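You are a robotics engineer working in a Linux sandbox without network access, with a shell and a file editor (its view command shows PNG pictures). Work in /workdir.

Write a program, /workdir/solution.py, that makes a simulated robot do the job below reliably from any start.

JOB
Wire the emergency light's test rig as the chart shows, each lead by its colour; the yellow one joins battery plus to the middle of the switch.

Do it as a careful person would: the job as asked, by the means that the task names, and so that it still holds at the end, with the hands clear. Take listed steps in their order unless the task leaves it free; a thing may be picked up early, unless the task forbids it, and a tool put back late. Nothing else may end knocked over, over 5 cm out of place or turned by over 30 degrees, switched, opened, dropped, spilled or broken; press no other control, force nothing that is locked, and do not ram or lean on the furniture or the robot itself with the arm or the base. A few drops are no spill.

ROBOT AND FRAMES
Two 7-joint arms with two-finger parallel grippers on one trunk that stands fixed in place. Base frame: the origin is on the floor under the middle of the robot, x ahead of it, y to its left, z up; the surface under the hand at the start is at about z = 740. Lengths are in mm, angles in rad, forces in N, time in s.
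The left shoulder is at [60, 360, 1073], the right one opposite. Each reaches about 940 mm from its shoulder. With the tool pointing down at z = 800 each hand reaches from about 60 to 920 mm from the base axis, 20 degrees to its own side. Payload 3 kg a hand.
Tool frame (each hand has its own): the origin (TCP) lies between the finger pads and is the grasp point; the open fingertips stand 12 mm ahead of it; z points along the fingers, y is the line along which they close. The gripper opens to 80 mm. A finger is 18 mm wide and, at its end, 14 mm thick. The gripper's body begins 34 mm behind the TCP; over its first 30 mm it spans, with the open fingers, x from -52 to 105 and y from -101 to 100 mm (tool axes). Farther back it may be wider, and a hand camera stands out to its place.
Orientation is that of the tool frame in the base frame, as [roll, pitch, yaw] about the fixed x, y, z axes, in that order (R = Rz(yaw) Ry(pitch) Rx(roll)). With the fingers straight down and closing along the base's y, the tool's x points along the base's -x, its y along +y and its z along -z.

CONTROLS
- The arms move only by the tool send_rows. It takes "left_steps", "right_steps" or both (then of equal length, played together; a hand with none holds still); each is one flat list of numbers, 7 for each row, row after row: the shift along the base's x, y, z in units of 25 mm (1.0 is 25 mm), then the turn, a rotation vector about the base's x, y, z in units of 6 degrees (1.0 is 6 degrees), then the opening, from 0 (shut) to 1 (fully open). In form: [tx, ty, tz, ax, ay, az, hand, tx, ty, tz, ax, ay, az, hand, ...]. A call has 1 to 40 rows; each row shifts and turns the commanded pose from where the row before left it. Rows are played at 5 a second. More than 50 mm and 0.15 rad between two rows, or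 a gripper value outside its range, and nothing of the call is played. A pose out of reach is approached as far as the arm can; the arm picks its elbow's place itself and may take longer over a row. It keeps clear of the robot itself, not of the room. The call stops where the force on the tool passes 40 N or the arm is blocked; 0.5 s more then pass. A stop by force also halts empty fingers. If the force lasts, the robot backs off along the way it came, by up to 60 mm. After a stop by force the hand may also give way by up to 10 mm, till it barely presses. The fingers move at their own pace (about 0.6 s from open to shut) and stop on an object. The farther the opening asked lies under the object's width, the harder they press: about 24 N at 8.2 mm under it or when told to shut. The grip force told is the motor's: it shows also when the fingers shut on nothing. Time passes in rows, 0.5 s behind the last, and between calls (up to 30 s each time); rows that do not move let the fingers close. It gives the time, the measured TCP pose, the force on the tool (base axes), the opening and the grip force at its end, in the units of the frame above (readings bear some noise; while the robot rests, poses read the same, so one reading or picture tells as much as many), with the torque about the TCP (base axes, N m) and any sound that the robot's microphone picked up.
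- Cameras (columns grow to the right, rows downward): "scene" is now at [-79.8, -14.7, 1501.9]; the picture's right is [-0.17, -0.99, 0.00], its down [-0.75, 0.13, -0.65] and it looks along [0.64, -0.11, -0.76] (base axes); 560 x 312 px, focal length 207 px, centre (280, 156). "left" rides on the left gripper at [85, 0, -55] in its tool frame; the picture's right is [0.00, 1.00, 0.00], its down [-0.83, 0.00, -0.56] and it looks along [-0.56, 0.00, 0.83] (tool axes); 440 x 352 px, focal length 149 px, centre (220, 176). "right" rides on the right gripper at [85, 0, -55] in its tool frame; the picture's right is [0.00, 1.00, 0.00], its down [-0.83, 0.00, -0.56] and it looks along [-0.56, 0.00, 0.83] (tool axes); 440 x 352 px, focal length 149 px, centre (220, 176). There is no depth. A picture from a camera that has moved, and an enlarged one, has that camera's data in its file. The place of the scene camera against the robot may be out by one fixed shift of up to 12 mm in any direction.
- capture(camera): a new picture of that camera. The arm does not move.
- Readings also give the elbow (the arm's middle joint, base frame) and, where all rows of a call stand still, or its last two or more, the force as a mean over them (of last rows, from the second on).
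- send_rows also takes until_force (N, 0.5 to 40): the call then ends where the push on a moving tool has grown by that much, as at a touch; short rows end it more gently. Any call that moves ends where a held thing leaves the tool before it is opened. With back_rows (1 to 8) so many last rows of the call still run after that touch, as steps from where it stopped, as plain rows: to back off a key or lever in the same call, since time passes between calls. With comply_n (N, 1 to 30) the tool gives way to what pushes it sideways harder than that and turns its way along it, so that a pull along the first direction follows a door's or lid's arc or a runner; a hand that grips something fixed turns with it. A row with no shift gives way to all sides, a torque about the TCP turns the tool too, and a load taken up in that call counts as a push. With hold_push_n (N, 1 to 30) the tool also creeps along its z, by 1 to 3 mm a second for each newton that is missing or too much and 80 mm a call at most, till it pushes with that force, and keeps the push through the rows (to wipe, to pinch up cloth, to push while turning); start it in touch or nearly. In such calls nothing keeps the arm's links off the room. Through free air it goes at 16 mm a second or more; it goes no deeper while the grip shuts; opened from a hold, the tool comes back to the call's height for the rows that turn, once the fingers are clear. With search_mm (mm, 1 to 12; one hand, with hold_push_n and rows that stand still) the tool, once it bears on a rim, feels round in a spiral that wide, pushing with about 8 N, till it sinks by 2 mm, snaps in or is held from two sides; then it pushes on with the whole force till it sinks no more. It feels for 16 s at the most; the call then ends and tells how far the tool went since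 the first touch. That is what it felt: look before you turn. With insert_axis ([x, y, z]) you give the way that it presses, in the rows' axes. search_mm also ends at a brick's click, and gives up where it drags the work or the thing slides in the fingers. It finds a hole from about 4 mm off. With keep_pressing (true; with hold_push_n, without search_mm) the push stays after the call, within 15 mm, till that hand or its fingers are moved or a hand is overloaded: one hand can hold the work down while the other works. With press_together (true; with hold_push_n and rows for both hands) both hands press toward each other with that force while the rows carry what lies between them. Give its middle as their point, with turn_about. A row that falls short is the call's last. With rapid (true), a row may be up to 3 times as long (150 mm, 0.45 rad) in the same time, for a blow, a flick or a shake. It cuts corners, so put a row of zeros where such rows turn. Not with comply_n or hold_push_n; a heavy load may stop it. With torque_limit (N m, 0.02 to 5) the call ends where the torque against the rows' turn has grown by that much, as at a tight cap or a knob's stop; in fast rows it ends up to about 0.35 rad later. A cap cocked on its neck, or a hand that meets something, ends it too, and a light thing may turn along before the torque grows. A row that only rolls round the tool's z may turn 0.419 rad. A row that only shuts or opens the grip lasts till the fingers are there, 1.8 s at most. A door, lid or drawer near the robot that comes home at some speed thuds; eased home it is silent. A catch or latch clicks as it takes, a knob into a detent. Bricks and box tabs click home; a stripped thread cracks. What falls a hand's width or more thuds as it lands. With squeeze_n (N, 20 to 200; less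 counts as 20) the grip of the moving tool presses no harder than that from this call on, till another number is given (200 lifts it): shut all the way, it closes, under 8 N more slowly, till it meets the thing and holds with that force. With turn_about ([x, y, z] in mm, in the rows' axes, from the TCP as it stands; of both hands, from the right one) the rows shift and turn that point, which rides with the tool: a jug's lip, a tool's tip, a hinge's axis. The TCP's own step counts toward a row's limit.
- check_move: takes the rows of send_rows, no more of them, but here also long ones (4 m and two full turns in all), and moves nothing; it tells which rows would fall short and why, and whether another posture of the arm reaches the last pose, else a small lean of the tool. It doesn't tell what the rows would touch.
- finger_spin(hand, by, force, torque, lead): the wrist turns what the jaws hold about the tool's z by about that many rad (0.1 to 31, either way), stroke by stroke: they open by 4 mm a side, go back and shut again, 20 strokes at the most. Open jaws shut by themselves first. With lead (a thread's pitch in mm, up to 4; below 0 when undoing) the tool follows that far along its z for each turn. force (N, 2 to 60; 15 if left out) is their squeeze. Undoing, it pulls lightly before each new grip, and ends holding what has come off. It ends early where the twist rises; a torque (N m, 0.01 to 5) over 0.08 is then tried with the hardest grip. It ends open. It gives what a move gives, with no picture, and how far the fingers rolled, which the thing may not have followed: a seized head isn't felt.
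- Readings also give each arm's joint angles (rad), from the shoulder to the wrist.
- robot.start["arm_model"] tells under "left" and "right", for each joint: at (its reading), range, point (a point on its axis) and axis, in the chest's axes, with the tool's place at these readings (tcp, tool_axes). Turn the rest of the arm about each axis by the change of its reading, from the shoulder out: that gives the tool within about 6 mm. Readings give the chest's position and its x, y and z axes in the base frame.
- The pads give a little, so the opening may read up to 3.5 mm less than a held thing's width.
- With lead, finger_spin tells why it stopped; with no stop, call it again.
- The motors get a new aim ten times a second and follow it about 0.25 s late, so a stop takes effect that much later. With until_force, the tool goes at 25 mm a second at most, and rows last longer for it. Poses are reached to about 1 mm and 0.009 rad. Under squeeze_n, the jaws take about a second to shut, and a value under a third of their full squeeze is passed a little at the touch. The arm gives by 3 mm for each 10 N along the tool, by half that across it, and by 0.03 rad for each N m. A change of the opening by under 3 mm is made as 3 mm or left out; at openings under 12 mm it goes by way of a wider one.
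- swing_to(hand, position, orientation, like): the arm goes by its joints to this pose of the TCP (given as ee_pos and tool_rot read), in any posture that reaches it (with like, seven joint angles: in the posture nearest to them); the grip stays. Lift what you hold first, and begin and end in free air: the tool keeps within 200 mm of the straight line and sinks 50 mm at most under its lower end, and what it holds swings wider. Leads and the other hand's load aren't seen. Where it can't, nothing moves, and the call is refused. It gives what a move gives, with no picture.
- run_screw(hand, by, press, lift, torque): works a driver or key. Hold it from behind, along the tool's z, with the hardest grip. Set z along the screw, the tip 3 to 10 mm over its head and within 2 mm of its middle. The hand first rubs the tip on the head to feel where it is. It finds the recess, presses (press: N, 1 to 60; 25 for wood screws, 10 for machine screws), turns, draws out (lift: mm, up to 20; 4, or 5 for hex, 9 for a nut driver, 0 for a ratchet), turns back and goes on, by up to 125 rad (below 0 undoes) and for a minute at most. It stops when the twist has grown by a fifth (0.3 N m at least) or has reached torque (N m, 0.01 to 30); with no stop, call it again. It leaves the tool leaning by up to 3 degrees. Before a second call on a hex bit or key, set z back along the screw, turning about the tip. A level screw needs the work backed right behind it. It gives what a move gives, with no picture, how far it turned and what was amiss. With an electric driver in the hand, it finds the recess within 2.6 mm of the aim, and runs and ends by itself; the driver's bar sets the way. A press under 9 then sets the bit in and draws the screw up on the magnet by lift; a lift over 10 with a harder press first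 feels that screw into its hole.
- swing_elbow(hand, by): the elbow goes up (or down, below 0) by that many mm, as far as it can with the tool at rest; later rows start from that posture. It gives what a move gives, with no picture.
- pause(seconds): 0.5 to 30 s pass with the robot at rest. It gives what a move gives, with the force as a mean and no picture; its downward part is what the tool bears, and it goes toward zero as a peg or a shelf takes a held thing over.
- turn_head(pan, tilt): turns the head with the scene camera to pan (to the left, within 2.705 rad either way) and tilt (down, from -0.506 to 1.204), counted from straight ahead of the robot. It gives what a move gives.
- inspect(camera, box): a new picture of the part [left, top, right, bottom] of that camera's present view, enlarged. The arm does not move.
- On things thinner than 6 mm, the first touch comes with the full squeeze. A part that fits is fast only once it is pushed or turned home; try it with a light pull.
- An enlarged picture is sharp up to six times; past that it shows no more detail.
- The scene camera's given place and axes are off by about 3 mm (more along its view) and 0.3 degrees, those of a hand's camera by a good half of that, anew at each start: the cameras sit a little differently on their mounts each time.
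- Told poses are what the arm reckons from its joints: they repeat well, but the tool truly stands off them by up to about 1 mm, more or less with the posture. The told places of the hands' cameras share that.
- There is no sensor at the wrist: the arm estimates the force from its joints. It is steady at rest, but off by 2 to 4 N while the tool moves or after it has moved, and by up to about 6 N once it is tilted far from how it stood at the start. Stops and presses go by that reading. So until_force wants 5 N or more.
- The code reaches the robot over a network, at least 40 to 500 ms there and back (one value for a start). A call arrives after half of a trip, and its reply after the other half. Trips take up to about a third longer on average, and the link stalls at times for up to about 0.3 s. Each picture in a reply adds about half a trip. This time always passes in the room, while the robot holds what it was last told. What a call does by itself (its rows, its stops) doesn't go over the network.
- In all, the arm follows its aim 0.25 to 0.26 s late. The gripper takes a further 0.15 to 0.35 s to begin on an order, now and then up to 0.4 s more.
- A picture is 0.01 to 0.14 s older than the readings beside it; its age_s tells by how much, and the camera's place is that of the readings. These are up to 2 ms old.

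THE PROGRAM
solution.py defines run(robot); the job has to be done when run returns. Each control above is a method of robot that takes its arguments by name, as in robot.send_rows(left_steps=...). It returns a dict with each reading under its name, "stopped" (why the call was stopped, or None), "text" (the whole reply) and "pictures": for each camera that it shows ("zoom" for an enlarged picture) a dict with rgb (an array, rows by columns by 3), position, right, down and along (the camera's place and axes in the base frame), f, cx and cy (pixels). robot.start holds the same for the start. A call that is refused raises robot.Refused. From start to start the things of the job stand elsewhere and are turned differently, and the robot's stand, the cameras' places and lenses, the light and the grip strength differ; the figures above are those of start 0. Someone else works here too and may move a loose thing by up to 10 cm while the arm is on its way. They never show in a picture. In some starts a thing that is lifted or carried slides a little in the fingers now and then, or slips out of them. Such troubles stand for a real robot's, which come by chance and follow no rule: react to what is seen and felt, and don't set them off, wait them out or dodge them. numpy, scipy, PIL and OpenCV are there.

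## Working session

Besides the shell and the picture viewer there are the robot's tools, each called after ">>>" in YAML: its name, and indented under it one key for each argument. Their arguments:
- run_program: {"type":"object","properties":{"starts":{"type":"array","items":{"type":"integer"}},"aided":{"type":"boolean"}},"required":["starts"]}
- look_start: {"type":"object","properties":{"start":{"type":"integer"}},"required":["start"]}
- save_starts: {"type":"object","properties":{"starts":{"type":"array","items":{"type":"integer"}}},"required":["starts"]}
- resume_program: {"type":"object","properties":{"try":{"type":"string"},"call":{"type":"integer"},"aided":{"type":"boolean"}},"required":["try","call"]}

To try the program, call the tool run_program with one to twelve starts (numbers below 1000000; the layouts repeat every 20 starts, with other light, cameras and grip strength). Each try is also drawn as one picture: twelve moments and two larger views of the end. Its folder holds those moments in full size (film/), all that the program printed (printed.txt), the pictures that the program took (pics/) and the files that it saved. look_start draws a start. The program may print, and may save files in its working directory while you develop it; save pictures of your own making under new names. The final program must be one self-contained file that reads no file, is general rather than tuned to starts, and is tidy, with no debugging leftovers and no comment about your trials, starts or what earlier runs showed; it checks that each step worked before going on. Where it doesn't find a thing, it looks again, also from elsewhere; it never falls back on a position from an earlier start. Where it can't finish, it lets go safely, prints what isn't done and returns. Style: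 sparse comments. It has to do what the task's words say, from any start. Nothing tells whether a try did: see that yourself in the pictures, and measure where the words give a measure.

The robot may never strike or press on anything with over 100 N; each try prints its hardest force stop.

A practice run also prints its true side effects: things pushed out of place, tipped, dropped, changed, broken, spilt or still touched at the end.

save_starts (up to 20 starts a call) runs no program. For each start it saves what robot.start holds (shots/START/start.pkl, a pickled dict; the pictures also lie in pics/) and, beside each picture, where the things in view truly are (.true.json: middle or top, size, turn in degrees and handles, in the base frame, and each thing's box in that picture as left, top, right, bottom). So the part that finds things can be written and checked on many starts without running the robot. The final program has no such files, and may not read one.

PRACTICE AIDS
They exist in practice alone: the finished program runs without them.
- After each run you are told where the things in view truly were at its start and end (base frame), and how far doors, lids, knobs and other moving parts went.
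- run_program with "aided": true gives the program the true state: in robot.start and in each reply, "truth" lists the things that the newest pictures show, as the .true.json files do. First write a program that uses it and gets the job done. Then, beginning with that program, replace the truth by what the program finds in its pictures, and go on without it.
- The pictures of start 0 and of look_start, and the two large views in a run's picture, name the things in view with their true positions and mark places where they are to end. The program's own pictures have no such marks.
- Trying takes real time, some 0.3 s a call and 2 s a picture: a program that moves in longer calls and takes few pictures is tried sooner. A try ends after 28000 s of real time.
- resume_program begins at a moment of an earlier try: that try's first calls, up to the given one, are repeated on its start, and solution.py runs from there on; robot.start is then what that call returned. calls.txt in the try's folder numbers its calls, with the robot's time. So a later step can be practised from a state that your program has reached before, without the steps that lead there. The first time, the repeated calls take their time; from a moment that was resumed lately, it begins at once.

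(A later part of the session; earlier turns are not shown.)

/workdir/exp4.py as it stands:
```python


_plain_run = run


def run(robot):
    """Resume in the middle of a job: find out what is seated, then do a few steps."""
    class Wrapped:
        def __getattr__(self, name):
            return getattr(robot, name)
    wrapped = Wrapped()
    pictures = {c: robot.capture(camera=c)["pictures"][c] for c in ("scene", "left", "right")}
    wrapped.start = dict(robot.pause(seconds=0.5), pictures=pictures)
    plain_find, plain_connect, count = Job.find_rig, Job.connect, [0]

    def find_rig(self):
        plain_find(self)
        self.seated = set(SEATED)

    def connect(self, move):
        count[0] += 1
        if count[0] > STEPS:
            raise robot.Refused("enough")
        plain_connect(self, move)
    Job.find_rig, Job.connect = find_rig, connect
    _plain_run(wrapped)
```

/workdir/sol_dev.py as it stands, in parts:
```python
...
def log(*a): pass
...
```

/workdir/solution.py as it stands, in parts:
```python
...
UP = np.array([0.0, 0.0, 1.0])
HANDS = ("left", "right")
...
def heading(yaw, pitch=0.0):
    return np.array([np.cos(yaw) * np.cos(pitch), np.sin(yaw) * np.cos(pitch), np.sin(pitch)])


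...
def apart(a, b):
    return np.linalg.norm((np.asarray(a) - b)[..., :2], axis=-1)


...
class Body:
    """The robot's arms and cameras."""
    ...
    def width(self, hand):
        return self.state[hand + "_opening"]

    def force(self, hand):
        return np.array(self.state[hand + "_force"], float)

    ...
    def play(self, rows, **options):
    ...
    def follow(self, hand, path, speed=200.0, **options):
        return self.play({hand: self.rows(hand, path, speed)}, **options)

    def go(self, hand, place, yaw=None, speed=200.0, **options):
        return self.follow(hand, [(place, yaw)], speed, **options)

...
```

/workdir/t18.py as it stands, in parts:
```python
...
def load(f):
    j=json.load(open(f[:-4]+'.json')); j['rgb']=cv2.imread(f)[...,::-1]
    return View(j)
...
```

View /workdir/pics/m.png

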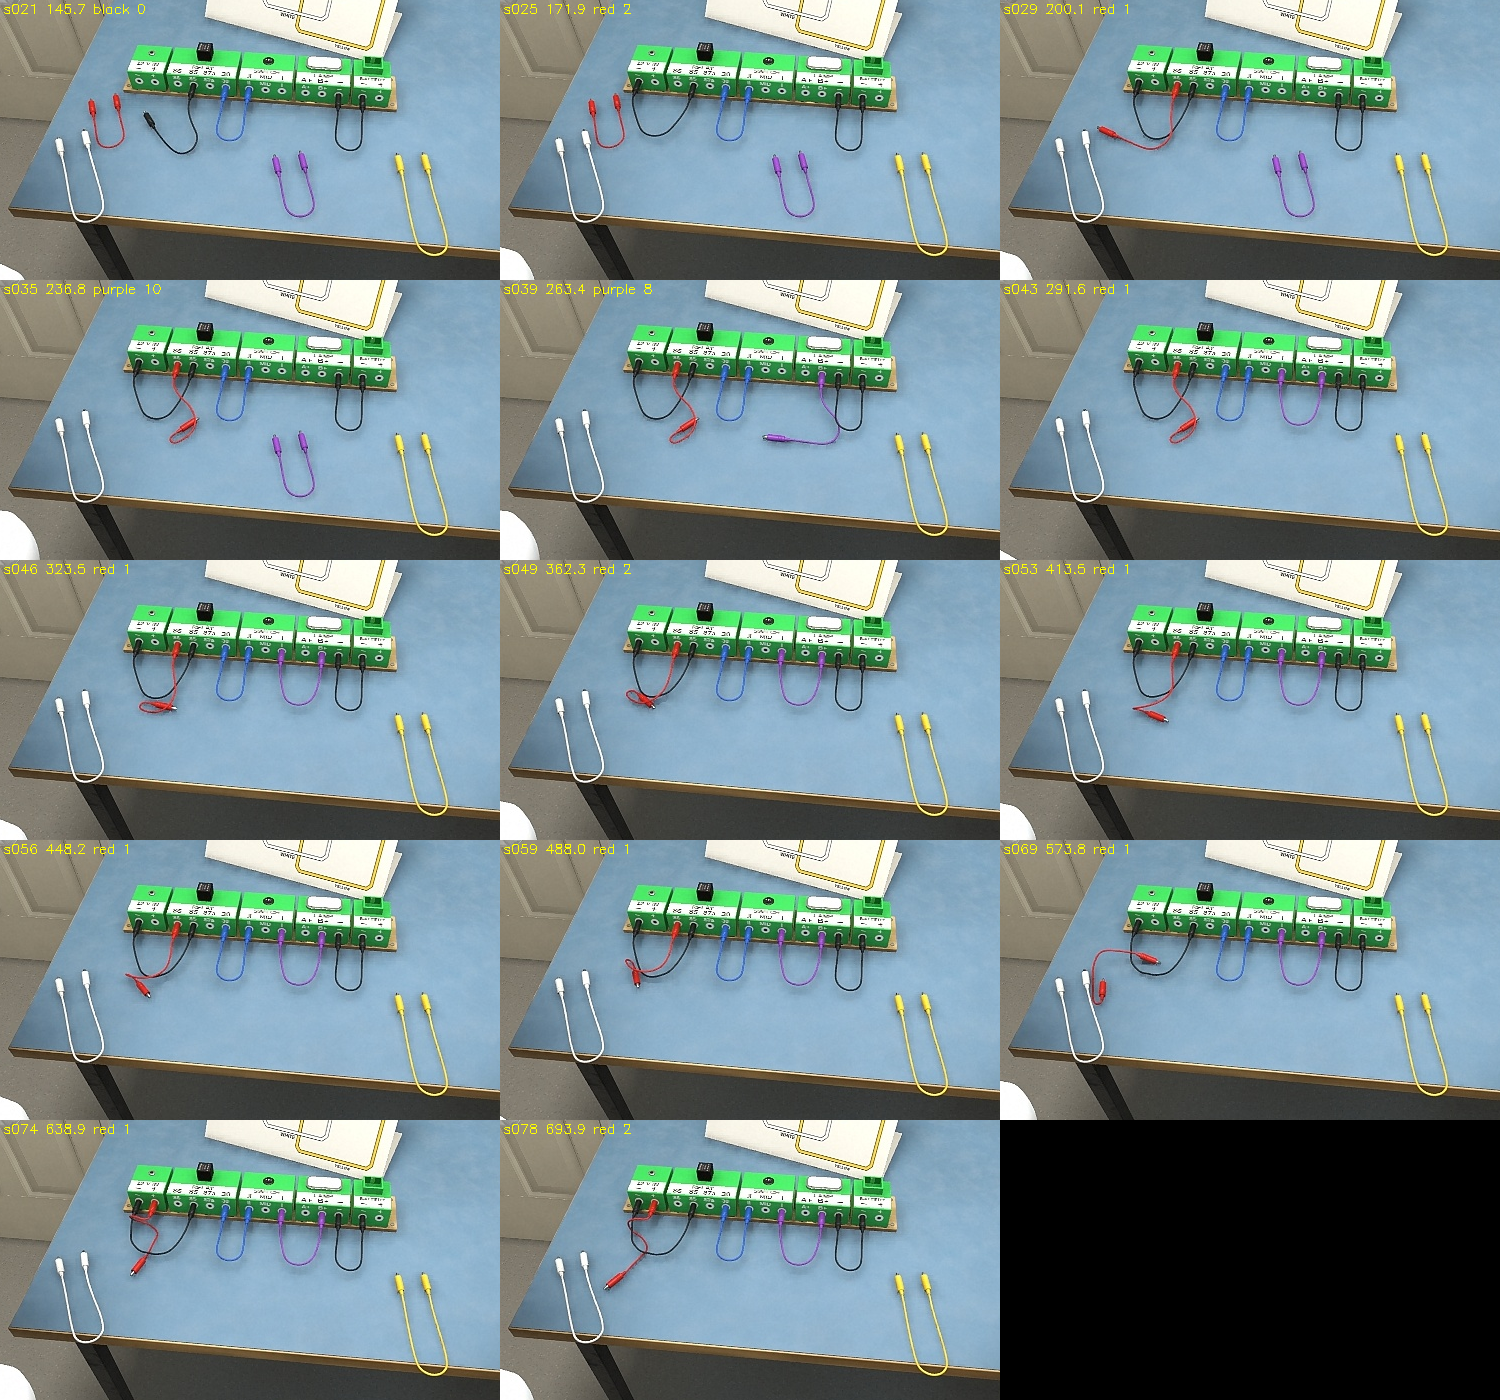

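```bash
cd /workdir && cat > t22.py <<'EOF'
import glob,cv2,numpy as np
rows=[]
for d in sorted(glob.glob('runs/027*')+glob.glob('runs/019*')+glob.glob('runs/017*')):
    L=open(d+'/log.txt').read().split('\n'); good=None
    for k,l in enumerate(L):
        if l.startswith('ring'): aim=L[k-1].split()[1]; 
        if l.startswith('=='): name=' '.join(l.split()[1:4])
        if l.startswith('push') and 'snap' in L[k-1]: good=aim
        if l.startswith('trouble the plug did not go'):
            after=L[k-1].split()[1]
            ims=[cv2.imread(f'{d}/{n}.jpg') for n in (good or aim,aim,after)]
            ims=[cv2.resize(i,None,fx=.62,fy=.62,interpolation=cv2.INTER_AREA) for i in ims]
            im=np.hstack(ims); cv2.putText(im,d[5:]+' '+name,(3,14),0,.5,(0,255,255),1); rows.append(im)
if len(rows)%2: rows.append(0*rows[0])
cv2.imwrite('pics/m.png',np.vstack([np.hstack(rows[k:k+2]) for k in range(0,len(rows),2)]))
EOF
python t22.py; grep -A3 -B3 '^push \[-125.87\|^push \[-94.27' runs/027_start119/log.txt | cut -c1-250
```

```text
  pic s016
ring [-125.95    0.19] -126.0
   * 137.2 None stopped in row 13 (left hand): the force on the tool changed by as much as was asked; the commanded pose now l 
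push [-125.87   18.37] -1.1 27.71 8.2 10.5 [-0.2 -1.4  0.8]
  pic s017
trouble the plug did not go into relay 85
set down [-110.   85.] 8.7 [-1.   2.3 20.5]
--
  pic s054
ring [-93.79  -0.98] -94.0
   * 433.2 None stopped in row 13 (right hand): the force on the tool changed by as much as was asked; the commanded pose now  
push [-94.27  22.02] -0.4 28.08 8.4 10.5 [-1.7 -0.2 -2.5]
  pic s055
trouble the plug did not go into relay 87a
set down [-100.  135.] 9.4 [-3.5 -5.3 15.6]
```

View /workdir/pics/m.png

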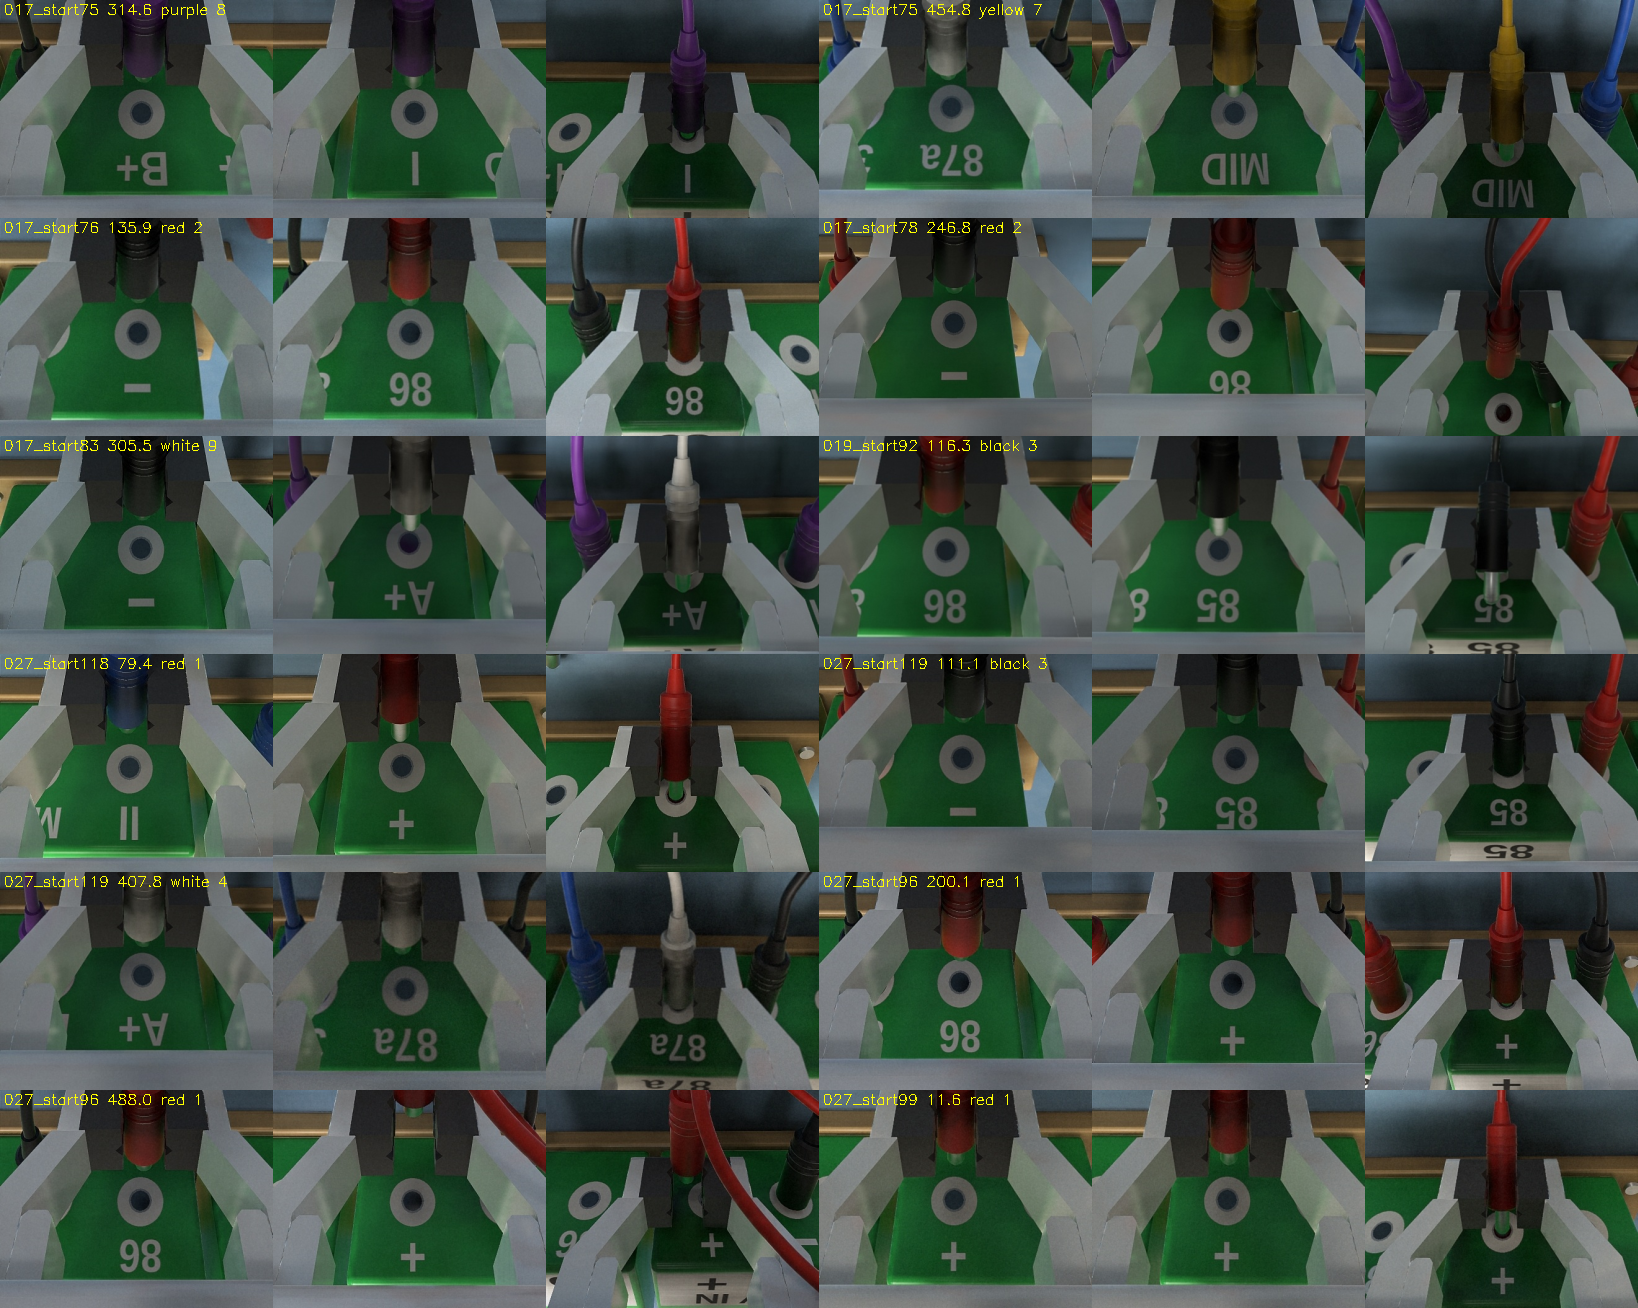

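```bash
cd /workdir && python - <<'EOF'
import cv2,numpy as np
d='runs/027_start96/'
ims=[cv2.resize(cv2.imread(d+'s%03d.jpg'%k),None,fx=.75,fy=.75,interpolation=cv2.INTER_AREA) for k in (44,45,47,48,54,55,57,58,60,61)]
cv2.imwrite('pics/m.png',np.vstack([np.hstack(ims[k:k+2]) for k in range(0,10,2)]))
EOF
```

```text
(no output)
```

View /workdir/pics/m.png

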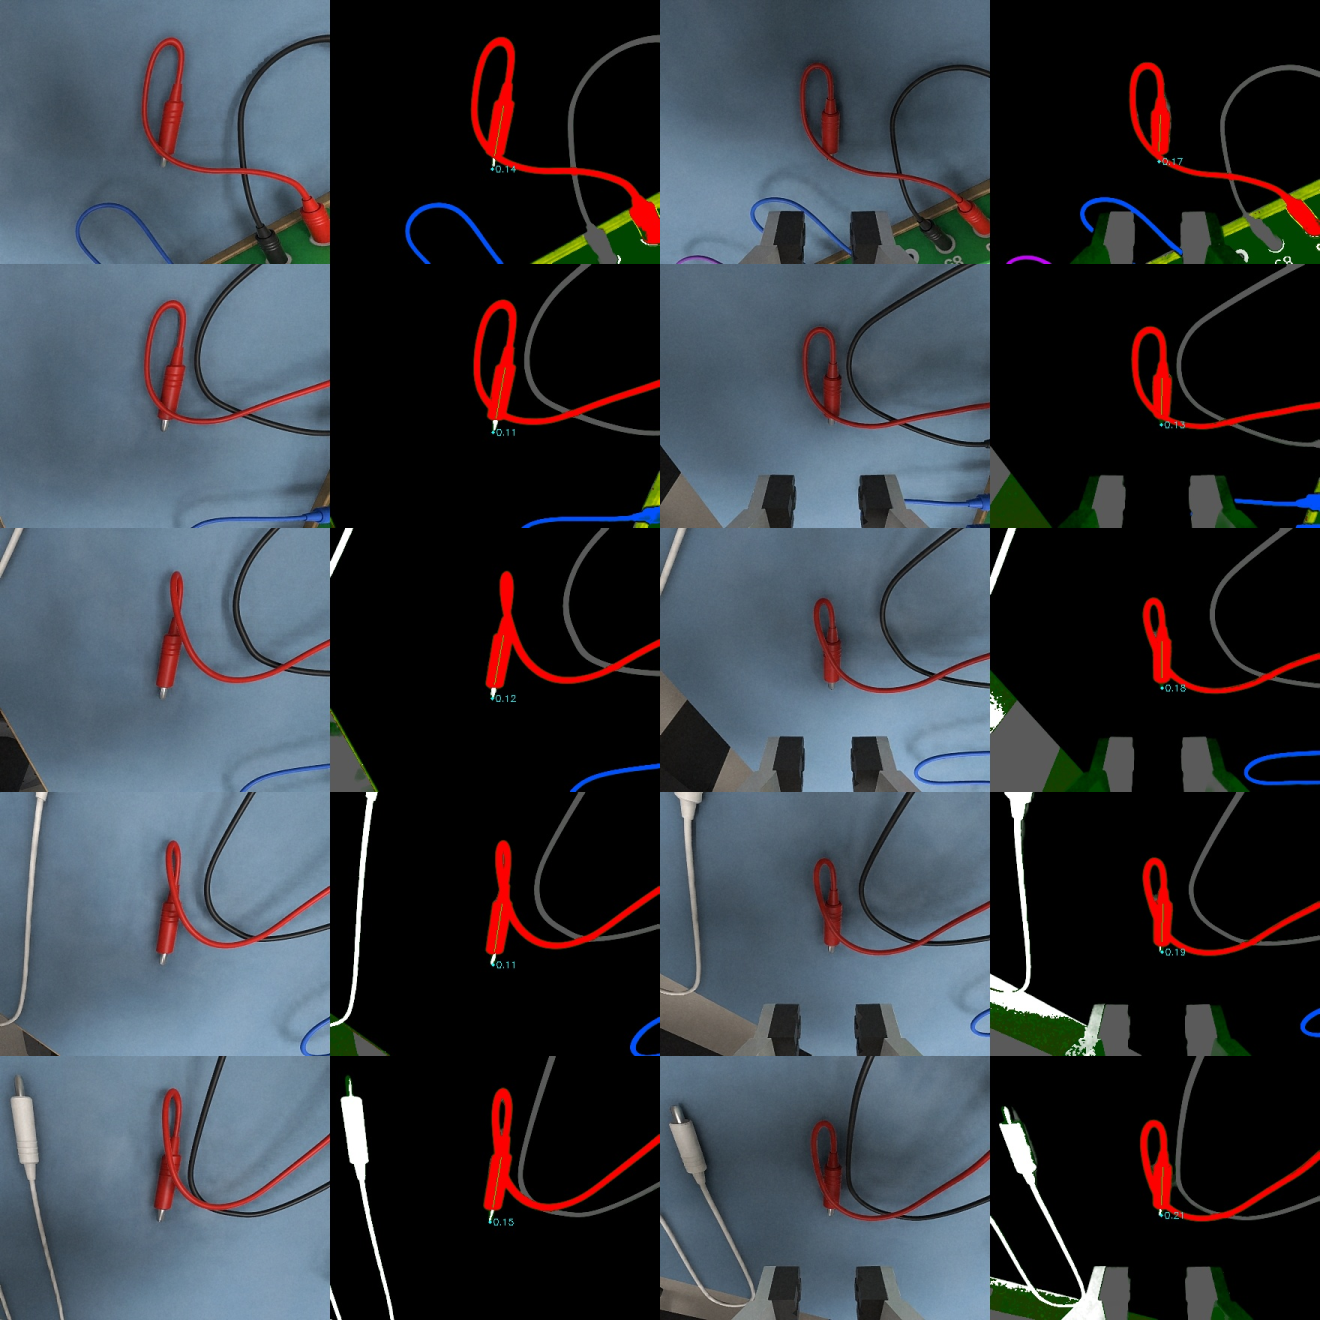

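```bash
cd /workdir && cat mkexp.sh; grep -n "" runs/027_start119/calls.txt | awk -F'[ :]' '1' | sed -n 1,3p | cut -c1-200; grep -n "13[3-9]\.[0-9] s\|43[0-5]\.[0-9] s\|t=13[3-9]\|t=43[0-5]" runs/027_start119/calls.txt | cut -c1-220
```

```text
cd /workdir; cat src/[a-f]_*.py devlog.py exp4.py > solution.py; echo "SEATED, STEPS = $1, $2" >> solution.py
1:1 1.9 s send_rows
2:2 2.2 s capture
3:3 2.7 s inspect
75:75 133.4 s send_rows
76:76 137.2 s send_rows
77:77 137.5 s inspect
78:78 139.7 s send_rows
233:233 433.2 s send_rows
234:234 433.5 s inspect
235:235 435.6 s send_rows
```

```bash
cd /workdir && cat exp4.py | head -40; cat > exp6.py <<'EOF'


def run(robot):
    st = robot.start
    print(st["text"][:900])
    for hand in HANDS:
        if st[hand + "_opening"] < 13:
            place = np.array(st[hand + "_ee_pos"])
            r = robot.capture(camera=hand)
            print(hand, place, st[hand + "_tool_rot"])
            for t in r.get("truth", []):
                if "plug" in str(t.get("name")) and np.linalg.norm(np.array(t.get("middle", t.get("top"))) - place) < 25:
                    print(t)
            for k in range(3):
                r = robot.send_rows(**{hand + "_steps": [0.08, 0, 0, 0, 0, 0, 0] * 1 + [0] * 7})
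                print(r[hand + "_ee_pos"], r[hand + "_force"], r.get("heard"), r["stopped"])
                r = robot.capture(camera=hand)
                for t in r.get("truth", []):
                    if "plug" in str(t.get("name")) and np.linalg.norm(np.array(t.get("middle", t.get("top"))) - place) < 25:
                        print(t.get("middle"))
EOF
cat src/[a-f]_*.py devlog.py exp6.py > solution.py
```

```text
_plain_run = run


def run(robot):
    """Resume in the middle of a job: find out what is seated, then do a few steps."""
    class Wrapped:
        def __getattr__(self, name):
            return getattr(robot, name)
    wrapped = Wrapped()
    pictures = {c: robot.capture(camera=c)["pictures"][c] for c in ("scene", "left", "right")}
    wrapped.start = dict(robot.pause(seconds=0.5), pictures=pictures)
    plain_find, plain_connect, count = Job.find_rig, Job.connect, [0]

    def find_rig(self):
        plain_find(self)
        self.seated = set(SEATED)

    def connect(self, move):
        count[0] += 1
        if count[0] > STEPS:
            raise robot.Refused("enough")
        plain_connect(self, move)
    Job.find_rig, Job.connect = find_rig, connect
    _plain_run(wrapped)
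```

>>> resume_program:
  try: "027_start119"
  call: 76
  aided: true

```text
start 119: the program crashed; ended at 138 s after 1 calls; force stops 0; side effects: wr coil b is still touched; picture: runs/028_start119/film.png
truly, at the start (base frame, mm): white patch lead middle [339.0, 276.0, 742.0]; white plug middle [427.0, 340.0, 746.0], turned -67.0 degrees; white plug middle [446.0, 296.0, 746.0], turned -67.0 degrees; red patch lead middle [320.0, 202.0, 743.0]; red plug middle [392.0, 223.0, 746.0], turned -93.0 degrees; red plug middle [390.0, 175.0, 746.0], turned -93.0 degrees; black patch lead middle [420.0, 144.0, 743.0]; black plug middle [502.0, 140.0, 746.0], turned -118.0 degrees; black plug middle [479.0, 98.0, 746.0], turned -118.0 degrees; blue patch lead middle [391.0, 41.0, 743.0]; blue plug middle [465.0, 31.0, 746.0], turned -116.0 degrees; blue plug middle [443.0, -12.0, 746.0], turned -116.0 degrees; purple patch lead middle [400.0, -126.0, 743.0]; purple plug middle [442.0, -64.0, 746.0], turned -53.0 degrees; purple plug middle [471.0, -103.0, 746.0], turned -53.0 degrees; black patch lead middle [365.0, -185.0, 743.0]
truly, at the end (base frame, mm): white patch lead middle [339.0, 276.0, 742.0]; red patch lead middle [503.0, 204.0, 768.0]; red plug middle [573.0, 224.0, 776.0], turned -90.0 degrees; red plug middle [573.0, 178.0, 776.0], turned -89.0 degrees; black patch lead middle [502.0, 196.0, 761.0]; black plug middle [573.0, 256.0, 776.0], turned -90.0 degrees; black plug middle [571.0, 146.0, 774.0], turned -89.0 degrees; blue patch lead middle [391.0, 41.0, 743.0]; blue plug middle [465.0, 31.0, 746.0], turned -116.0 degrees; blue plug middle [443.0, -12.0, 746.0], turned -116.0 degrees; purple patch lead middle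 [400.0, -126.0, 743.0]; purple plug middle [442.0, -64.0, 746.0], turned -53.0 degrees; purple plug middle [471.0, -103.0, 746.0], turned -53.0 degrees; black patch lead middle [365.0, -185.0, 743.0]; black plug middle [439.0, -198.0, 746.0], turned -119.0 degrees; black plug middle [415.0, -240.0, 746.0], turned -119.0 degrees
t: 137.2
left_ee_pos: [569.4, 145.9, 783.3]
left_tool_rot: [3.142, -0.009, -3.14]
left_force: [-0.2, -1.4, 0.8]
left_ft_torque: [0.24, -0.04, 0.05]
left_opening: 10.5
left_grasp_force: 41.8
left_joint angles: [0.621, 0.539, -0.202, 2.176, 0.248, 0.454, 0.225]
left_elbow: [258.2, 239.1, 1302.9]
right_ee_pos: [399.6, -449.5, 1100.2]
right_tool_rot: [-3.136, 0.0, -3.14]
right_force: [-0.1, 0.5, -1.9]
right_ft_torque: [-0.01, 0.1, -0.1]
right_opening: 23.5
right_grasp_force: 0.1
right_joint angles: [-0.073, -0.653, -0.159, 2.601, -0.11, 1.189, -0.161]
right_elbow: [-68.0, -364.1, 1372.9]
left joints allow a turn about the tool's z of: [4.712, -2.269]
chest position: [0.2, 0.1, 1073.0]
chest axes: [[1.0, 0.0, -0.0001], [0.0, 1.0, 0.0], [0.0001, 0.0, 1.0]]
head pan, tilt: [0.07, 0.913]
stopped in row 13 (left hand): the force on the tool changed by as much as was asked; the commanded pose now 
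left [569.4 145.9 783.3] [3.142, -0.009, -3.14]
Traceback (most recent call last):
  File "solution.py", line 1279, in run
    if "plug" in str(t.get("name")) and np.linalg.norm(np.array(t.get("middle", t.get("top"))) - place) < 25:
                                                       ~~~~~~~~~~~~~~~~~~~~~~~~~~~~~~~~~~~~~~~~^~~~~~~
TypeError: unsupported operand type(s) for -: 'NoneType' and 'float'
```

```bash
cd /workdir && python - <<'EOF'
import glob,re,json
for d in sorted(glob.glob('runs/027*')+glob.glob('runs/019*')+glob.glob('runs/017*')):
    L=open(d+'/log.txt').read().split('\n')
    C=[l.split() for l in open(d+'/calls.txt').read().strip().split('\n')]
    for k,l in enumerate(L):
        if l.startswith('=='): t0=float(l.split()[1]); name=' '.join(l.split()[1:4])
        if l.startswith('trouble the plug did not go'):
            # first inspect after the aim inspect that follows t0
            idx=[i for i,c in enumerate(C) if float(c[1])>t0 and c[3]=='inspect']
            print(d[5:],name,L[k-2][:70],[(C[i][0],C[i][1]) for i in idx[2:5]])
EOF
python -c "
import json,glob
f=sorted(glob.glob('/workdir/shots/*/pics/*.true.json'))[0]; print(str(json.load(open(f)))[:500])"
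```

```text
017_start75 314.6 purple 8 push [48.03 21.91] -2.7 27.18 8.2 10.9 [-2.4  0.8  1.3] [('155', '323.5'), ('161', '335.1'), ('164', '340.4')]
017_start75 454.8 yellow 7 push [14.93 24.07] -5.9 28.56 7.7 11.2 [-25.4  -3.8  -4.2] [('224', '461.3'), ('230', '476.9'), ('233', '482.2')]
017_start76 135.9 red 2 push [-158.01   24.66] -1.9 31.71 7.9 10.6 [ 2.5  0.6 -4.8] [('76', '147.0'), ('82', '159.2'), ('85', '164.5')]
017_start78 246.8 red 2 push [-157.08   54.68] -8.7 34.73 6.3 11.3 [-3.6  2.  -3.3] [('161', '272.1'), ('164', '275.3'), ('167', '277.9')]
017_start83 305.5 white 9 push [94.58 22.64] -4.0 27.72 7.4 11.1 [-27.4   3.    0.1] [('190', '327.6'), ('193', '331.7'), ('199', '340.0')]
019_start92 116.3 black 3 push [-125.32   17.43] -2.9 28.09 8.7 11.0 [-13.   -0.2  -0.7] [('70', '125.1'), ('76', '135.7'), ('79', '140.5')]
027_start118 79.4 red 1 push [-203.96   21.2 ] -6.4 28.32 8.2 10.5 [-20.2  -1.8  -3.8] [('49', '88.0'), ('63', '114.9'), ('66', '120.8')]
027_start119 111.1 black 3 push [-125.87   18.37] -1.1 27.71 8.2 10.5 [-0.2 -1.4  0.8] [('67', '119.7'), ('74', '131.7'), ('77', '137.5')]
027_start119 407.8 white 4 push [-94.27  22.02] -0.4 28.08 8.4 10.5 [-1.7 -0.2 -2.5] [('224', '416.1'), ('231', '427.8'), ('234', '433.5')]
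027_start96 200.1 red 1 push [-203.51   20.94] -1.5 28.1 7.8 10.6 [-25.9   1.2   7.1] [('130', '207.8'), ('137', '218.2'), ('140', '222.8')]
027_start96 488.0 red 1 push [-194.88   11.77] 0.2 28.14 9.5 10.6 [1.  0.1 0.9] [('311', '519.9'), ('315', '524.2'), ('319', '539.1')]
027_start99 11.6 red 1 push [-203.39   21.48] -7.3 27.95 8.6 10.6 [-22.4   0.2  -6.1] [('16', '22.0'), ('23', '32.5'), ('26', '37.8')]
{'time_s': 0.0, 'things': [{'name': 'white patch lead', 'centre': [591.0, 301.0, 742.0], 'corners': [[523.0, 308.0, 742.0], [661.0, 250.0, 746.0], [677.0, 295.0, 746.0], [534.0, 339.0, 742.0]], 'top_z': 746.0, 'box': [246, 108, 289, 167]}, {'name': 'white plug', 'centre': [699.0, 288.0, 746.0], 'size': [12.0, 12.0, 50.0], 'yaw': -110.0, 'tilt': 90, 'foot_top_z': [740.0, 752.0], 'box': [253, 166, 262, 180]}, {'name': 'white plug', 'centre': [683.0, 242.0, 746.0], 'size': [12.0, 12.0, 50.0], 'yaw'
```

```bash
cd /workdir && cat > exp6.py <<'EOF'


def run(robot):
    class Wrapped:
        def __getattr__(self, name):
            return getattr(robot, name)
    wrapped = Wrapped()
    pictures = {c: robot.capture(camera=c)["pictures"][c] for c in ("scene", "left", "right")}
    wrapped.start = dict(robot.pause(seconds=0.5), pictures=pictures)
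    body = Body(wrapped)
    hand = min(HANDS, key=body.width)
    body.opening[hand] = 0.0
    first = body.place(hand)
    X = heading(0)

    def tell(name):
        r = robot.capture(camera=hand)
        things = r.get("truth")
        things = things["things"] if isinstance(things, dict) else things
        here = body.place(hand)
        near = [(np.round(np.array(t["centre"]) - here, 1).tolist(), t.get("tilt")) for t in things if t["name"].endswith("plug") and apart(t["centre"], here) < 14]
        print(name, np.round(here - first, 1), body.force(hand), repr(body.heard), str(body.state["stopped"])[:60], near)

    tell("aim")
    body.go(hand, first + 18 * X, None, 25, until_force=9)
    body.go(hand, first + 40 * X, None, 9, until_force=27)
    tell("push")
    if "snap" in body.heard:
        return
    body.go(hand, first + 18 * X, None, 30)
    tell("back")
    body.play({hand: [[0] * 7] * 5}, hold_push_n=16, search_mm=6, insert_axis=X.tolist())
    tell("search")
    for dz in (4, -7):
        if "snap" not in body.heard:
            body.follow(hand, [(body.place(hand) + dz * UP, None)], 3, hold_push_n=22, insert_axis=X.tolist())
            tell("rock")
EOF
cat src/[a-f]_*.py devlog.py exp6.py > solution.py
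```

```text
(no output)
```

>>> resume_program:
  try: "027_start99"
  call: 23
  aided: true

```text
start 99: the program ran to its end; ended at 50 s after 16 calls; force stops 0; side effects: none; picture: runs/029_start99/film.png
truly, at the start (base frame, mm): white patch lead middle [339.0, 276.0, 742.0]; white plug middle [427.0, 340.0, 746.0], turned -67.0 degrees; white plug middle [446.0, 296.0, 746.0], turned -67.0 degrees; red patch lead middle [320.0, 203.0, 743.0]; red plug middle [392.0, 223.0, 746.0], turned -93.0 degrees; red plug middle [390.0, 175.0, 746.0], turned -93.0 degrees; black patch lead middle [419.0, 144.0, 743.0]; black plug middle [502.0, 140.0, 746.0], turned -118.0 degrees; black plug middle [479.0, 98.0, 746.0], turned -118.0 degrees; blue patch lead middle [391.0, 41.0, 743.0]; blue plug middle [465.0, 31.0, 746.0], turned -116.0 degrees; blue plug middle [443.0, -12.0, 746.0], turned -116.0 degrees; purple patch lead middle [400.0, -126.0, 743.0]; purple plug middle [442.0, -64.0, 746.0], turned -53.0 degrees; purple plug middle [471.0, -102.0, 746.0], turned -53.0 degrees; black patch lead middle [365.0, -184.0, 743.0]
truly, at the end (base frame, mm): white patch lead middle [339.0, 276.0, 742.0]; white plug middle [427.0, 340.0, 746.0], turned -67.0 degrees; white plug middle [446.0, 296.0, 746.0], turned -67.0 degrees; red patch lead middle [479.0, 255.0, 744.0]; red plug middle [560.0, 212.0, 746.0], turned -123.0 degrees; red plug middle [430.0, 180.0, 746.0], turned 164.0 degrees; black patch lead middle [419.0, 143.0, 743.0]; black plug middle [501.0, 140.0, 746.0], turned -117.0 degrees; black plug middle [479.0, 98.0, 746.0], turned -118.0 degrees; blue patch lead middle [391.0, 41.0, 743.0]; blue plug middle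 [465.0, 31.0, 746.0], turned -116.0 degrees; blue plug middle [443.0, -12.0, 746.0], turned -116.0 degrees; purple patch lead middle [400.0, -126.0, 743.0]; purple plug middle [442.0, -64.0, 746.0], turned -53.0 degrees; purple plug middle [471.0, -102.0, 746.0], turned -53.0 degrees; black patch lead middle [365.0, -184.0, 743.0]
aim [0. 0. 0.] [ 0.9 -0.6 -0.8] '' None [([2.4, 0.2, -13.9], 100)]
push [30.  -0.3 -7.4] [-21.1  -2.5  -6.2] '' None [([2.4, 0.5, -16.5], 129)]
back [26.4 -0.8  5.4] [-2.8 -3.9 -3.9] '' None [([0.0, 0.0, -14.3], 90)]
search [28.1  0.7  7.5] [-0.2 -1.5 -1.5] '' stopped in row 1 (left hand): the held thing left the tool;  []
rock [42.4  0.7  8.5] [-21.6   1.    1. ] '' None []
rock [42.4  0.7  8.3] [-22.    2.2  15.4] '' None []
```

>>> resume_program:
  try: "027_start119"
  call: 74
  aided: true

```text
start 119: the program ran to its end; ended at 148 s after 12 calls; force stops 0; side effects: wr coil b is still touched; picture: runs/030_start119/film.png
truly, at the start (base frame, mm): white patch lead middle [339.0, 276.0, 742.0]; white plug middle [427.0, 340.0, 746.0], turned -67.0 degrees; white plug middle [446.0, 296.0, 746.0], turned -67.0 degrees; red patch lead middle [320.0, 202.0, 743.0]; red plug middle [392.0, 223.0, 746.0], turned -93.0 degrees; red plug middle [390.0, 175.0, 746.0], turned -93.0 degrees; black patch lead middle [420.0, 144.0, 743.0]; black plug middle [502.0, 140.0, 746.0], turned -118.0 degrees; black plug middle [479.0, 98.0, 746.0], turned -118.0 degrees; blue patch lead middle [391.0, 41.0, 743.0]; blue plug middle [465.0, 31.0, 746.0], turned -116.0 degrees; blue plug middle [443.0, -12.0, 746.0], turned -116.0 degrees; purple patch lead middle [400.0, -126.0, 743.0]; purple plug middle [442.0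, -64.0, 746.0], turned -53.0 degrees; purple plug middle [471.0, -103.0, 746.0], turned -53.0 degrees; black patch lead middle [365.0, -185.0, 743.0]
truly, at the end (base frame, mm): white patch lead middle [339.0, 276.0, 742.0]; red patch lead middle [503.0, 204.0, 768.0]; red plug middle [573.0, 224.0, 776.0], turned -90.0 degrees; red plug middle [573.0, 178.0, 776.0], turned -89.0 degrees; black patch lead middle [503.0, 196.0, 765.0]; black plug middle [573.0, 256.0, 776.0], turned -90.0 degrees; black plug middle [573.0, 146.0, 776.0], turned -90.0 degrees; blue patch lead middle [391.0, 41.0, 743.0]; blue plug middle [465.0, 31.0, 746.0], turned -116.0 degrees; blue plug middle [443.0, -12.0, 746.0], turned -116.0 degrees; purple patch lead middle [400.0, -126.0, 743.0]; purple plug middle [442.0, -64.0, 746.0], turned -53.0 degrees; purple plug middle [471.0, -103.0, 746.0], turned -53.0 degrees; black patch lead middle [365.0, -185.0, 743.0]; black plug middle [439.0, -198.0, 746.0], turned -119.0 degrees; black plug middle [415.0, -240.0, 746.0], turned -119.0 degrees
aim [0. 0. 0.] [ 1.3 -1.2 -0.3] '' None [([1.9, 0.1, -10.1], 94)]
push [33.3  0.1 -0.8] [-0.9 -0.7  0.1] '' stopped in row 13 (left hand): the force on the tool changed [([1.6, 0.0, -9.3], 96)]
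back [18.7  0.2  0.9] [ 2.6 -1.4 -0.8] '' None [([2.2, -0.1, -10.0], 95)]
search [35.7  0.   1.2] [-0.3 -1.1 -0.2] 'snap' stopped in row 5 (left hand): it sank and bears again, or is [([1.2, 0.1, -9.3], 91)]
```

>>> resume_program:
  try: "027_start118"
  call: 63
  aided: true

```text
start 118: the program ran to its end; ended at 139 s after 14 calls; force stops 0; side effects: wr red a is still touched; picture: runs/031_start118/film.png
truly, at the start (base frame, mm): white patch lead middle [376.0, 293.0, 742.0]; white plug middle [469.0, 349.0, 746.0], turned -72.0 degrees; white plug middle [484.0, 304.0, 746.0], turned -72.0 degrees; red patch lead middle [396.0, 265.0, 745.0]; red plug middle [470.0, 258.0, 746.0], turned -113.0 degrees; red plug middle [451.0, 214.0, 746.0], turned -114.0 degrees; black patch lead middle [446.0, 174.0, 743.0]; black plug middle [526.0, 181.0, 746.0], turned -103.0 degrees; black plug middle [515.0, 134.0, 746.0], turned -103.0 degrees; blue patch lead middle [390.0, 64.0, 743.0]; blue plug middle [465.0, 58.0, 746.0], turned -113.0 degrees; blue plug middle [446.0, 14.0, 746.0], turned -113.0 degrees; purple patch lead middle [393.0, -65.0, 743.0]; purple plug middle [464.0, -44.0, 746.0], turned -92.0 degrees; purple plug middle [462.0, -92.0, 746.0], turned -92.0 degrees; black patch lead middle [441.0, -217.0, 743.0]
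truly, at the end (base frame, mm): white patch lead middle [376.0, 293.0, 742.0]; white plug middle [469.0, 349.0, 746.0], turned -72.0 degrees; white plug middle [484.0, 304.0, 746.0], turned -72.0 degrees; red patch lead middle [465.0, 235.0, 758.0]; red plug middle [573.0, 224.0, 774.0], turned -88.0 degrees; red plug middle [392.0, 166.0, 746.0], turned 157.0 degrees; black patch lead middle [446.0, 174.0, 743.0]; black plug middle [526.0, 181.0, 746.0], turned -103.0 degrees; black plug middle [515.0, 134.0, 746.0], turned -103.0 degrees; blue patch lead middle [503.0, 60.0, 770.0]; blue plug middle [573.0, 82.0, 776.0], turned -90.0 degrees; blue plug middle [573.0, 36.0, 776.0], turned -90.0 degrees; purple patch lead middle [393.0, -65.0, 743.0]; purple plug middle [464.0, -44.0, 746.0], turned -92.0 degrees; purple plug middle [462.0, -92.0, 746.0], turned -92.0 degrees; black patch lead middle [441.0, -217.0, 743.0]
aim [0. 0. 0.] [ 0.8 -3.1  2.7] '' None [([1.9, -0.1, -13.2], 110)]
push [30.7 -0.2 -6.2] [-24.2  -0.4  -1.2] '' None [([1.2, 0.1, -14.0], 121)]
back [26.5  0.2  5.3] [-3.1 -0.8  0.2] '' None [([0.4, -0.3, -12.5], 98)]
search [32.3  0.3  2.7] [-1.7 -1.8  2.1] '' stopped in row 5 (left hand): it sank and bears again, or is [([-0.4, -0.4, -12.9], 94)]
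rock [36.9 -0.2  2.8] [-19.6   0.   -0.1] 'snap' None [([-1.0, 0.1, -13.0], 94)]
```

```bash
cd /workdir && python - <<'EOF'
s=open('exp6.py').read()
s=s[:s.index('    tell("aim")')]+'''    tell("aim")
    body.go(hand, first + 18 * X, None, 25, until_force=9)
    body.play({hand: [[0] * 7] * 5}, hold_push_n=22, search_mm=6, insert_axis=X.tolist())
    tell("search %.1f" % (body.state["t"] - wrapped.start["t"]))
    if "snap" in body.heard or body.width(hand) < 9:
        return
    body.go(hand, body.place(hand) + 12 * X, None, 9, until_force=27)
    tell("push")
'''
open('exp6.py','w').write(s)
EOF
cat src/[a-f]_*.py devlog.py exp6.py > solution.py
```

```text
(no output)
```

>>> resume_program:
  try: "027_start99"
  call: 23
  aided: true

```text
start 99: the program ran to its end; ended at 52 s after 8 calls; force stops 0; side effects: wr red a is still touched; picture: runs/032_start99/film.png
truly, at the start (base frame, mm): white patch lead middle [339.0, 276.0, 742.0]; white plug middle [427.0, 340.0, 746.0], turned -67.0 degrees; white plug middle [446.0, 296.0, 746.0], turned -67.0 degrees; red patch lead middle [320.0, 203.0, 743.0]; red plug middle [392.0, 223.0, 746.0], turned -93.0 degrees; red plug middle [390.0, 175.0, 746.0], turned -93.0 degrees; black patch lead middle [419.0, 144.0, 743.0]; black plug middle [502.0, 140.0, 746.0], turned -118.0 degrees; black plug middle [479.0, 98.0, 746.0], turned -118.0 degrees; blue patch lead middle [391.0, 41.0, 743.0]; blue plug middle [465.0, 31.0, 746.0], turned -116.0 degrees; blue plug middle [443.0, -12.0, 746.0], turned -116.0 degrees; purple patch lead middle [400.0, -126.0, 743.0]; purple plug middle [442.0, -64.0, 746.0], turned -53.0 degrees; purple plug middle [471.0, -102.0, 746.0],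 turned -53.0 degrees; black patch lead middle [365.0, -184.0, 743.0]
truly, at the end (base frame, mm): white patch lead middle [339.0, 276.0, 742.0]; white plug middle [446.0, 296.0, 746.0], turned -67.0 degrees; red patch lead middle [479.0, 249.0, 757.0]; red plug middle [573.0, 225.0, 776.0], turned -91.0 degrees; red plug middle [426.0, 181.0, 746.0], turned 173.0 degrees; black patch lead middle [419.0, 143.0, 743.0]; black plug middle [501.0, 140.0, 746.0], turned -117.0 degrees; black plug middle [479.0, 98.0, 746.0], turned -118.0 degrees; blue patch lead middle [391.0, 41.0, 743.0]; blue plug middle [465.0, 31.0, 746.0], turned -116.0 degrees; blue plug middle [443.0, -12.0, 746.0], turned -116.0 degrees; purple patch lead middle [400.0, -126.0, 743.0]; purple plug middle [442.0, -64.0, 746.0], turned -53.0 degrees; purple plug middle [471.0, -102.0, 746.0], turned -53.0 degrees; black patch lead middle [365.0, -184.0, 743.0]; black plug middle [439.0, -198.0, 746.0], turned -119.0 degrees
aim [0. 0. 0.] [ 0.9 -0.6 -0.8] '' None [([2.4, 0.2, -13.9], 100)]
search 16.7 [36.6 -0.2  5.1] [-0.1 -1.2 -1. ] 'snap' stopped in row 5 (left hand): it sank and bears again, or is [([-1.2, 0.4, -14.0], 90)]
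```

>>> resume_program:
  try: "027_start118"
  call: 63
  aided: true

```text
start 118: the program ran to its end; ended at 133 s after 10 calls; force stops 0; side effects: wr red a is still touched; picture: runs/033_start118/film.png
truly, at the start (base frame, mm): white patch lead middle [376.0, 293.0, 742.0]; white plug middle [469.0, 349.0, 746.0], turned -72.0 degrees; white plug middle [484.0, 304.0, 746.0], turned -72.0 degrees; red patch lead middle [396.0, 265.0, 745.0]; red plug middle [470.0, 258.0, 746.0], turned -113.0 degrees; red plug middle [451.0, 214.0, 746.0], turned -114.0 degrees; black patch lead middle [446.0, 174.0, 743.0]; black plug middle [526.0, 181.0, 746.0], turned -103.0 degrees; black plug middle [515.0, 134.0, 746.0], turned -103.0 degrees; blue patch lead middle [390.0, 64.0, 743.0]; blue plug middle [465.0, 58.0, 746.0], turned -113.0 degrees; blue plug middle [446.0, 14.0, 746.0], turned -113.0 degrees; purple patch lead middle [393.0, -65.0, 743.0]; purple plug middle [464.0, -44.0, 746.0], turned -92.0 degrees; purple plug middle [462.0, -92.0, 746.0], turned -92.0 degrees; black patch lead middle [441.0, -217.0, 743.0]
truly, at the end (base frame, mm): white patch lead middle [376.0, 293.0, 742.0]; white plug middle [484.0, 304.0, 746.0], turned -72.0 degrees; red patch lead middle [468.0, 233.0, 744.0]; red plug middle [570.0, 223.0, 759.0], turned -70.0 degrees; red plug middle [392.0, 166.0, 746.0], turned 157.0 degrees; black patch lead middle [446.0, 174.0, 743.0]; black plug middle [526.0, 181.0, 746.0], turned -103.0 degrees; black plug middle [515.0, 134.0, 746.0], turned -103.0 degrees; blue patch lead middle [503.0, 60.0, 770.0]; blue plug middle [573.0, 82.0, 776.0], turned -90.0 degrees; blue plug middle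 [573.0, 36.0, 776.0], turned -90.0 degrees; purple patch lead middle [393.0, -65.0, 743.0]; purple plug middle [464.0, -44.0, 746.0], turned -92.0 degrees; purple plug middle [462.0, -92.0, 746.0], turned -92.0 degrees; black patch lead middle [441.0, -217.0, 743.0]; black plug middle [503.0, -176.0, 746.0], turned -76.0 degrees
aim [0. 0. 0.] [ 0.8 -3.   2.7] '' None [([1.8, -0.1, -13.1], 110)]
search 11.4 [31.1 -0.8 -8.6] [-0.4 -1.5  1.1] '' stopped in row 5 (left hand): it sank and bears again, or is [([1.7, -0.3, -15.5], 130)]
push [32.3 -0.7 -9. ] [-2.5 -0.2  1.2] '' stopped in row 7 (left hand): the force on the tool changed  [([0.5, -0.4, -16.1], 131)]
```

>>> resume_program:
  try: "027_start96"
  call: 137
  aided: true

```text
start 96: the program ran to its end; ended at 231 s after 8 calls; force stops 0; side effects: wr red a is still touched; picture: runs/034_start96/film.png
truly, at the start (base frame, mm): white patch lead middle [402.0, 398.0, 742.0]; white plug middle [484.0, 470.0, 746.0], turned -61.0 degrees; white plug middle [507.0, 428.0, 746.0], turned -61.0 degrees; red patch lead middle [531.0, 391.0, 743.0]; red plug middle [586.0, 442.0, 746.0], turned -65.0 degrees; red plug middle [606.0, 399.0, 746.0], turned -65.0 degrees; black patch lead middle [478.0, 336.0, 743.0]; black plug middle [558.0, 330.0, 746.0], turned -112.0 degrees; black plug middle [540.0, 285.0, 746.0], turned -112.0 degrees; blue patch lead middle [500.0, 157.0, 743.0]; blue plug middle [575.0, 150.0, 746.0], turned -114.0 degrees; blue plug middle [555.0, 106.0, 746.0], turned -113.0 degrees; purple patch lead middle [419.0, 23.0, 743.0]; purple plug middle [480.0, 66.0, 746.0], turned -74.0 degrees; purple plug middle [494.0, 20.0, 746.0], turned -74.0 degrees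; black patch lead middle [511.0, -95.0, 743.0]
truly, at the end (base frame, mm): white patch lead middle [402.0, 399.0, 742.0]; white plug middle [506.0, 428.0, 746.0], turned -65.0 degrees; red patch lead middle [554.0, 301.0, 763.0]; red plug middle [623.0, 324.0, 775.0], turned -91.0 degrees; red plug middle [623.0, 278.0, 776.0], turned -90.0 degrees; black patch lead middle [553.0, 299.0, 761.0]; black plug middle [623.0, 355.0, 775.0], turned -90.0 degrees; black plug middle [623.0, 246.0, 776.0], turned -90.0 degrees; blue patch lead middle [553.0, 159.0, 770.0]; blue plug middle [623.0, 182.0, 776.0], turned -90.0 degrees; blue plug middle [623.0, 136.0, 776.0], turned -90.0 degrees; purple patch lead middle [419.0, 23.0, 743.0]; purple plug middle [480.0, 66.0, 746.0], turned -74.0 degrees; purple plug middle [494.0, 20.0, 746.0], turned -74.0 degrees; black patch lead middle [553.0, -60.0, 769.0]; black plug middle [623.0, -38.0, 776.0], turned -90.0 degrees
aim [0. 0. 0.] [0.  0.3 2.5] '' None [([2.6, -0.6, -8.9], 98)]
search 11.2 [36.4  0.2  0.2] [-1.8  0.7  2.1] 'snap' stopped in row 5 (left hand): it sank and bears again, or is [([2.2, -0.8, -9.1], 93)]
```

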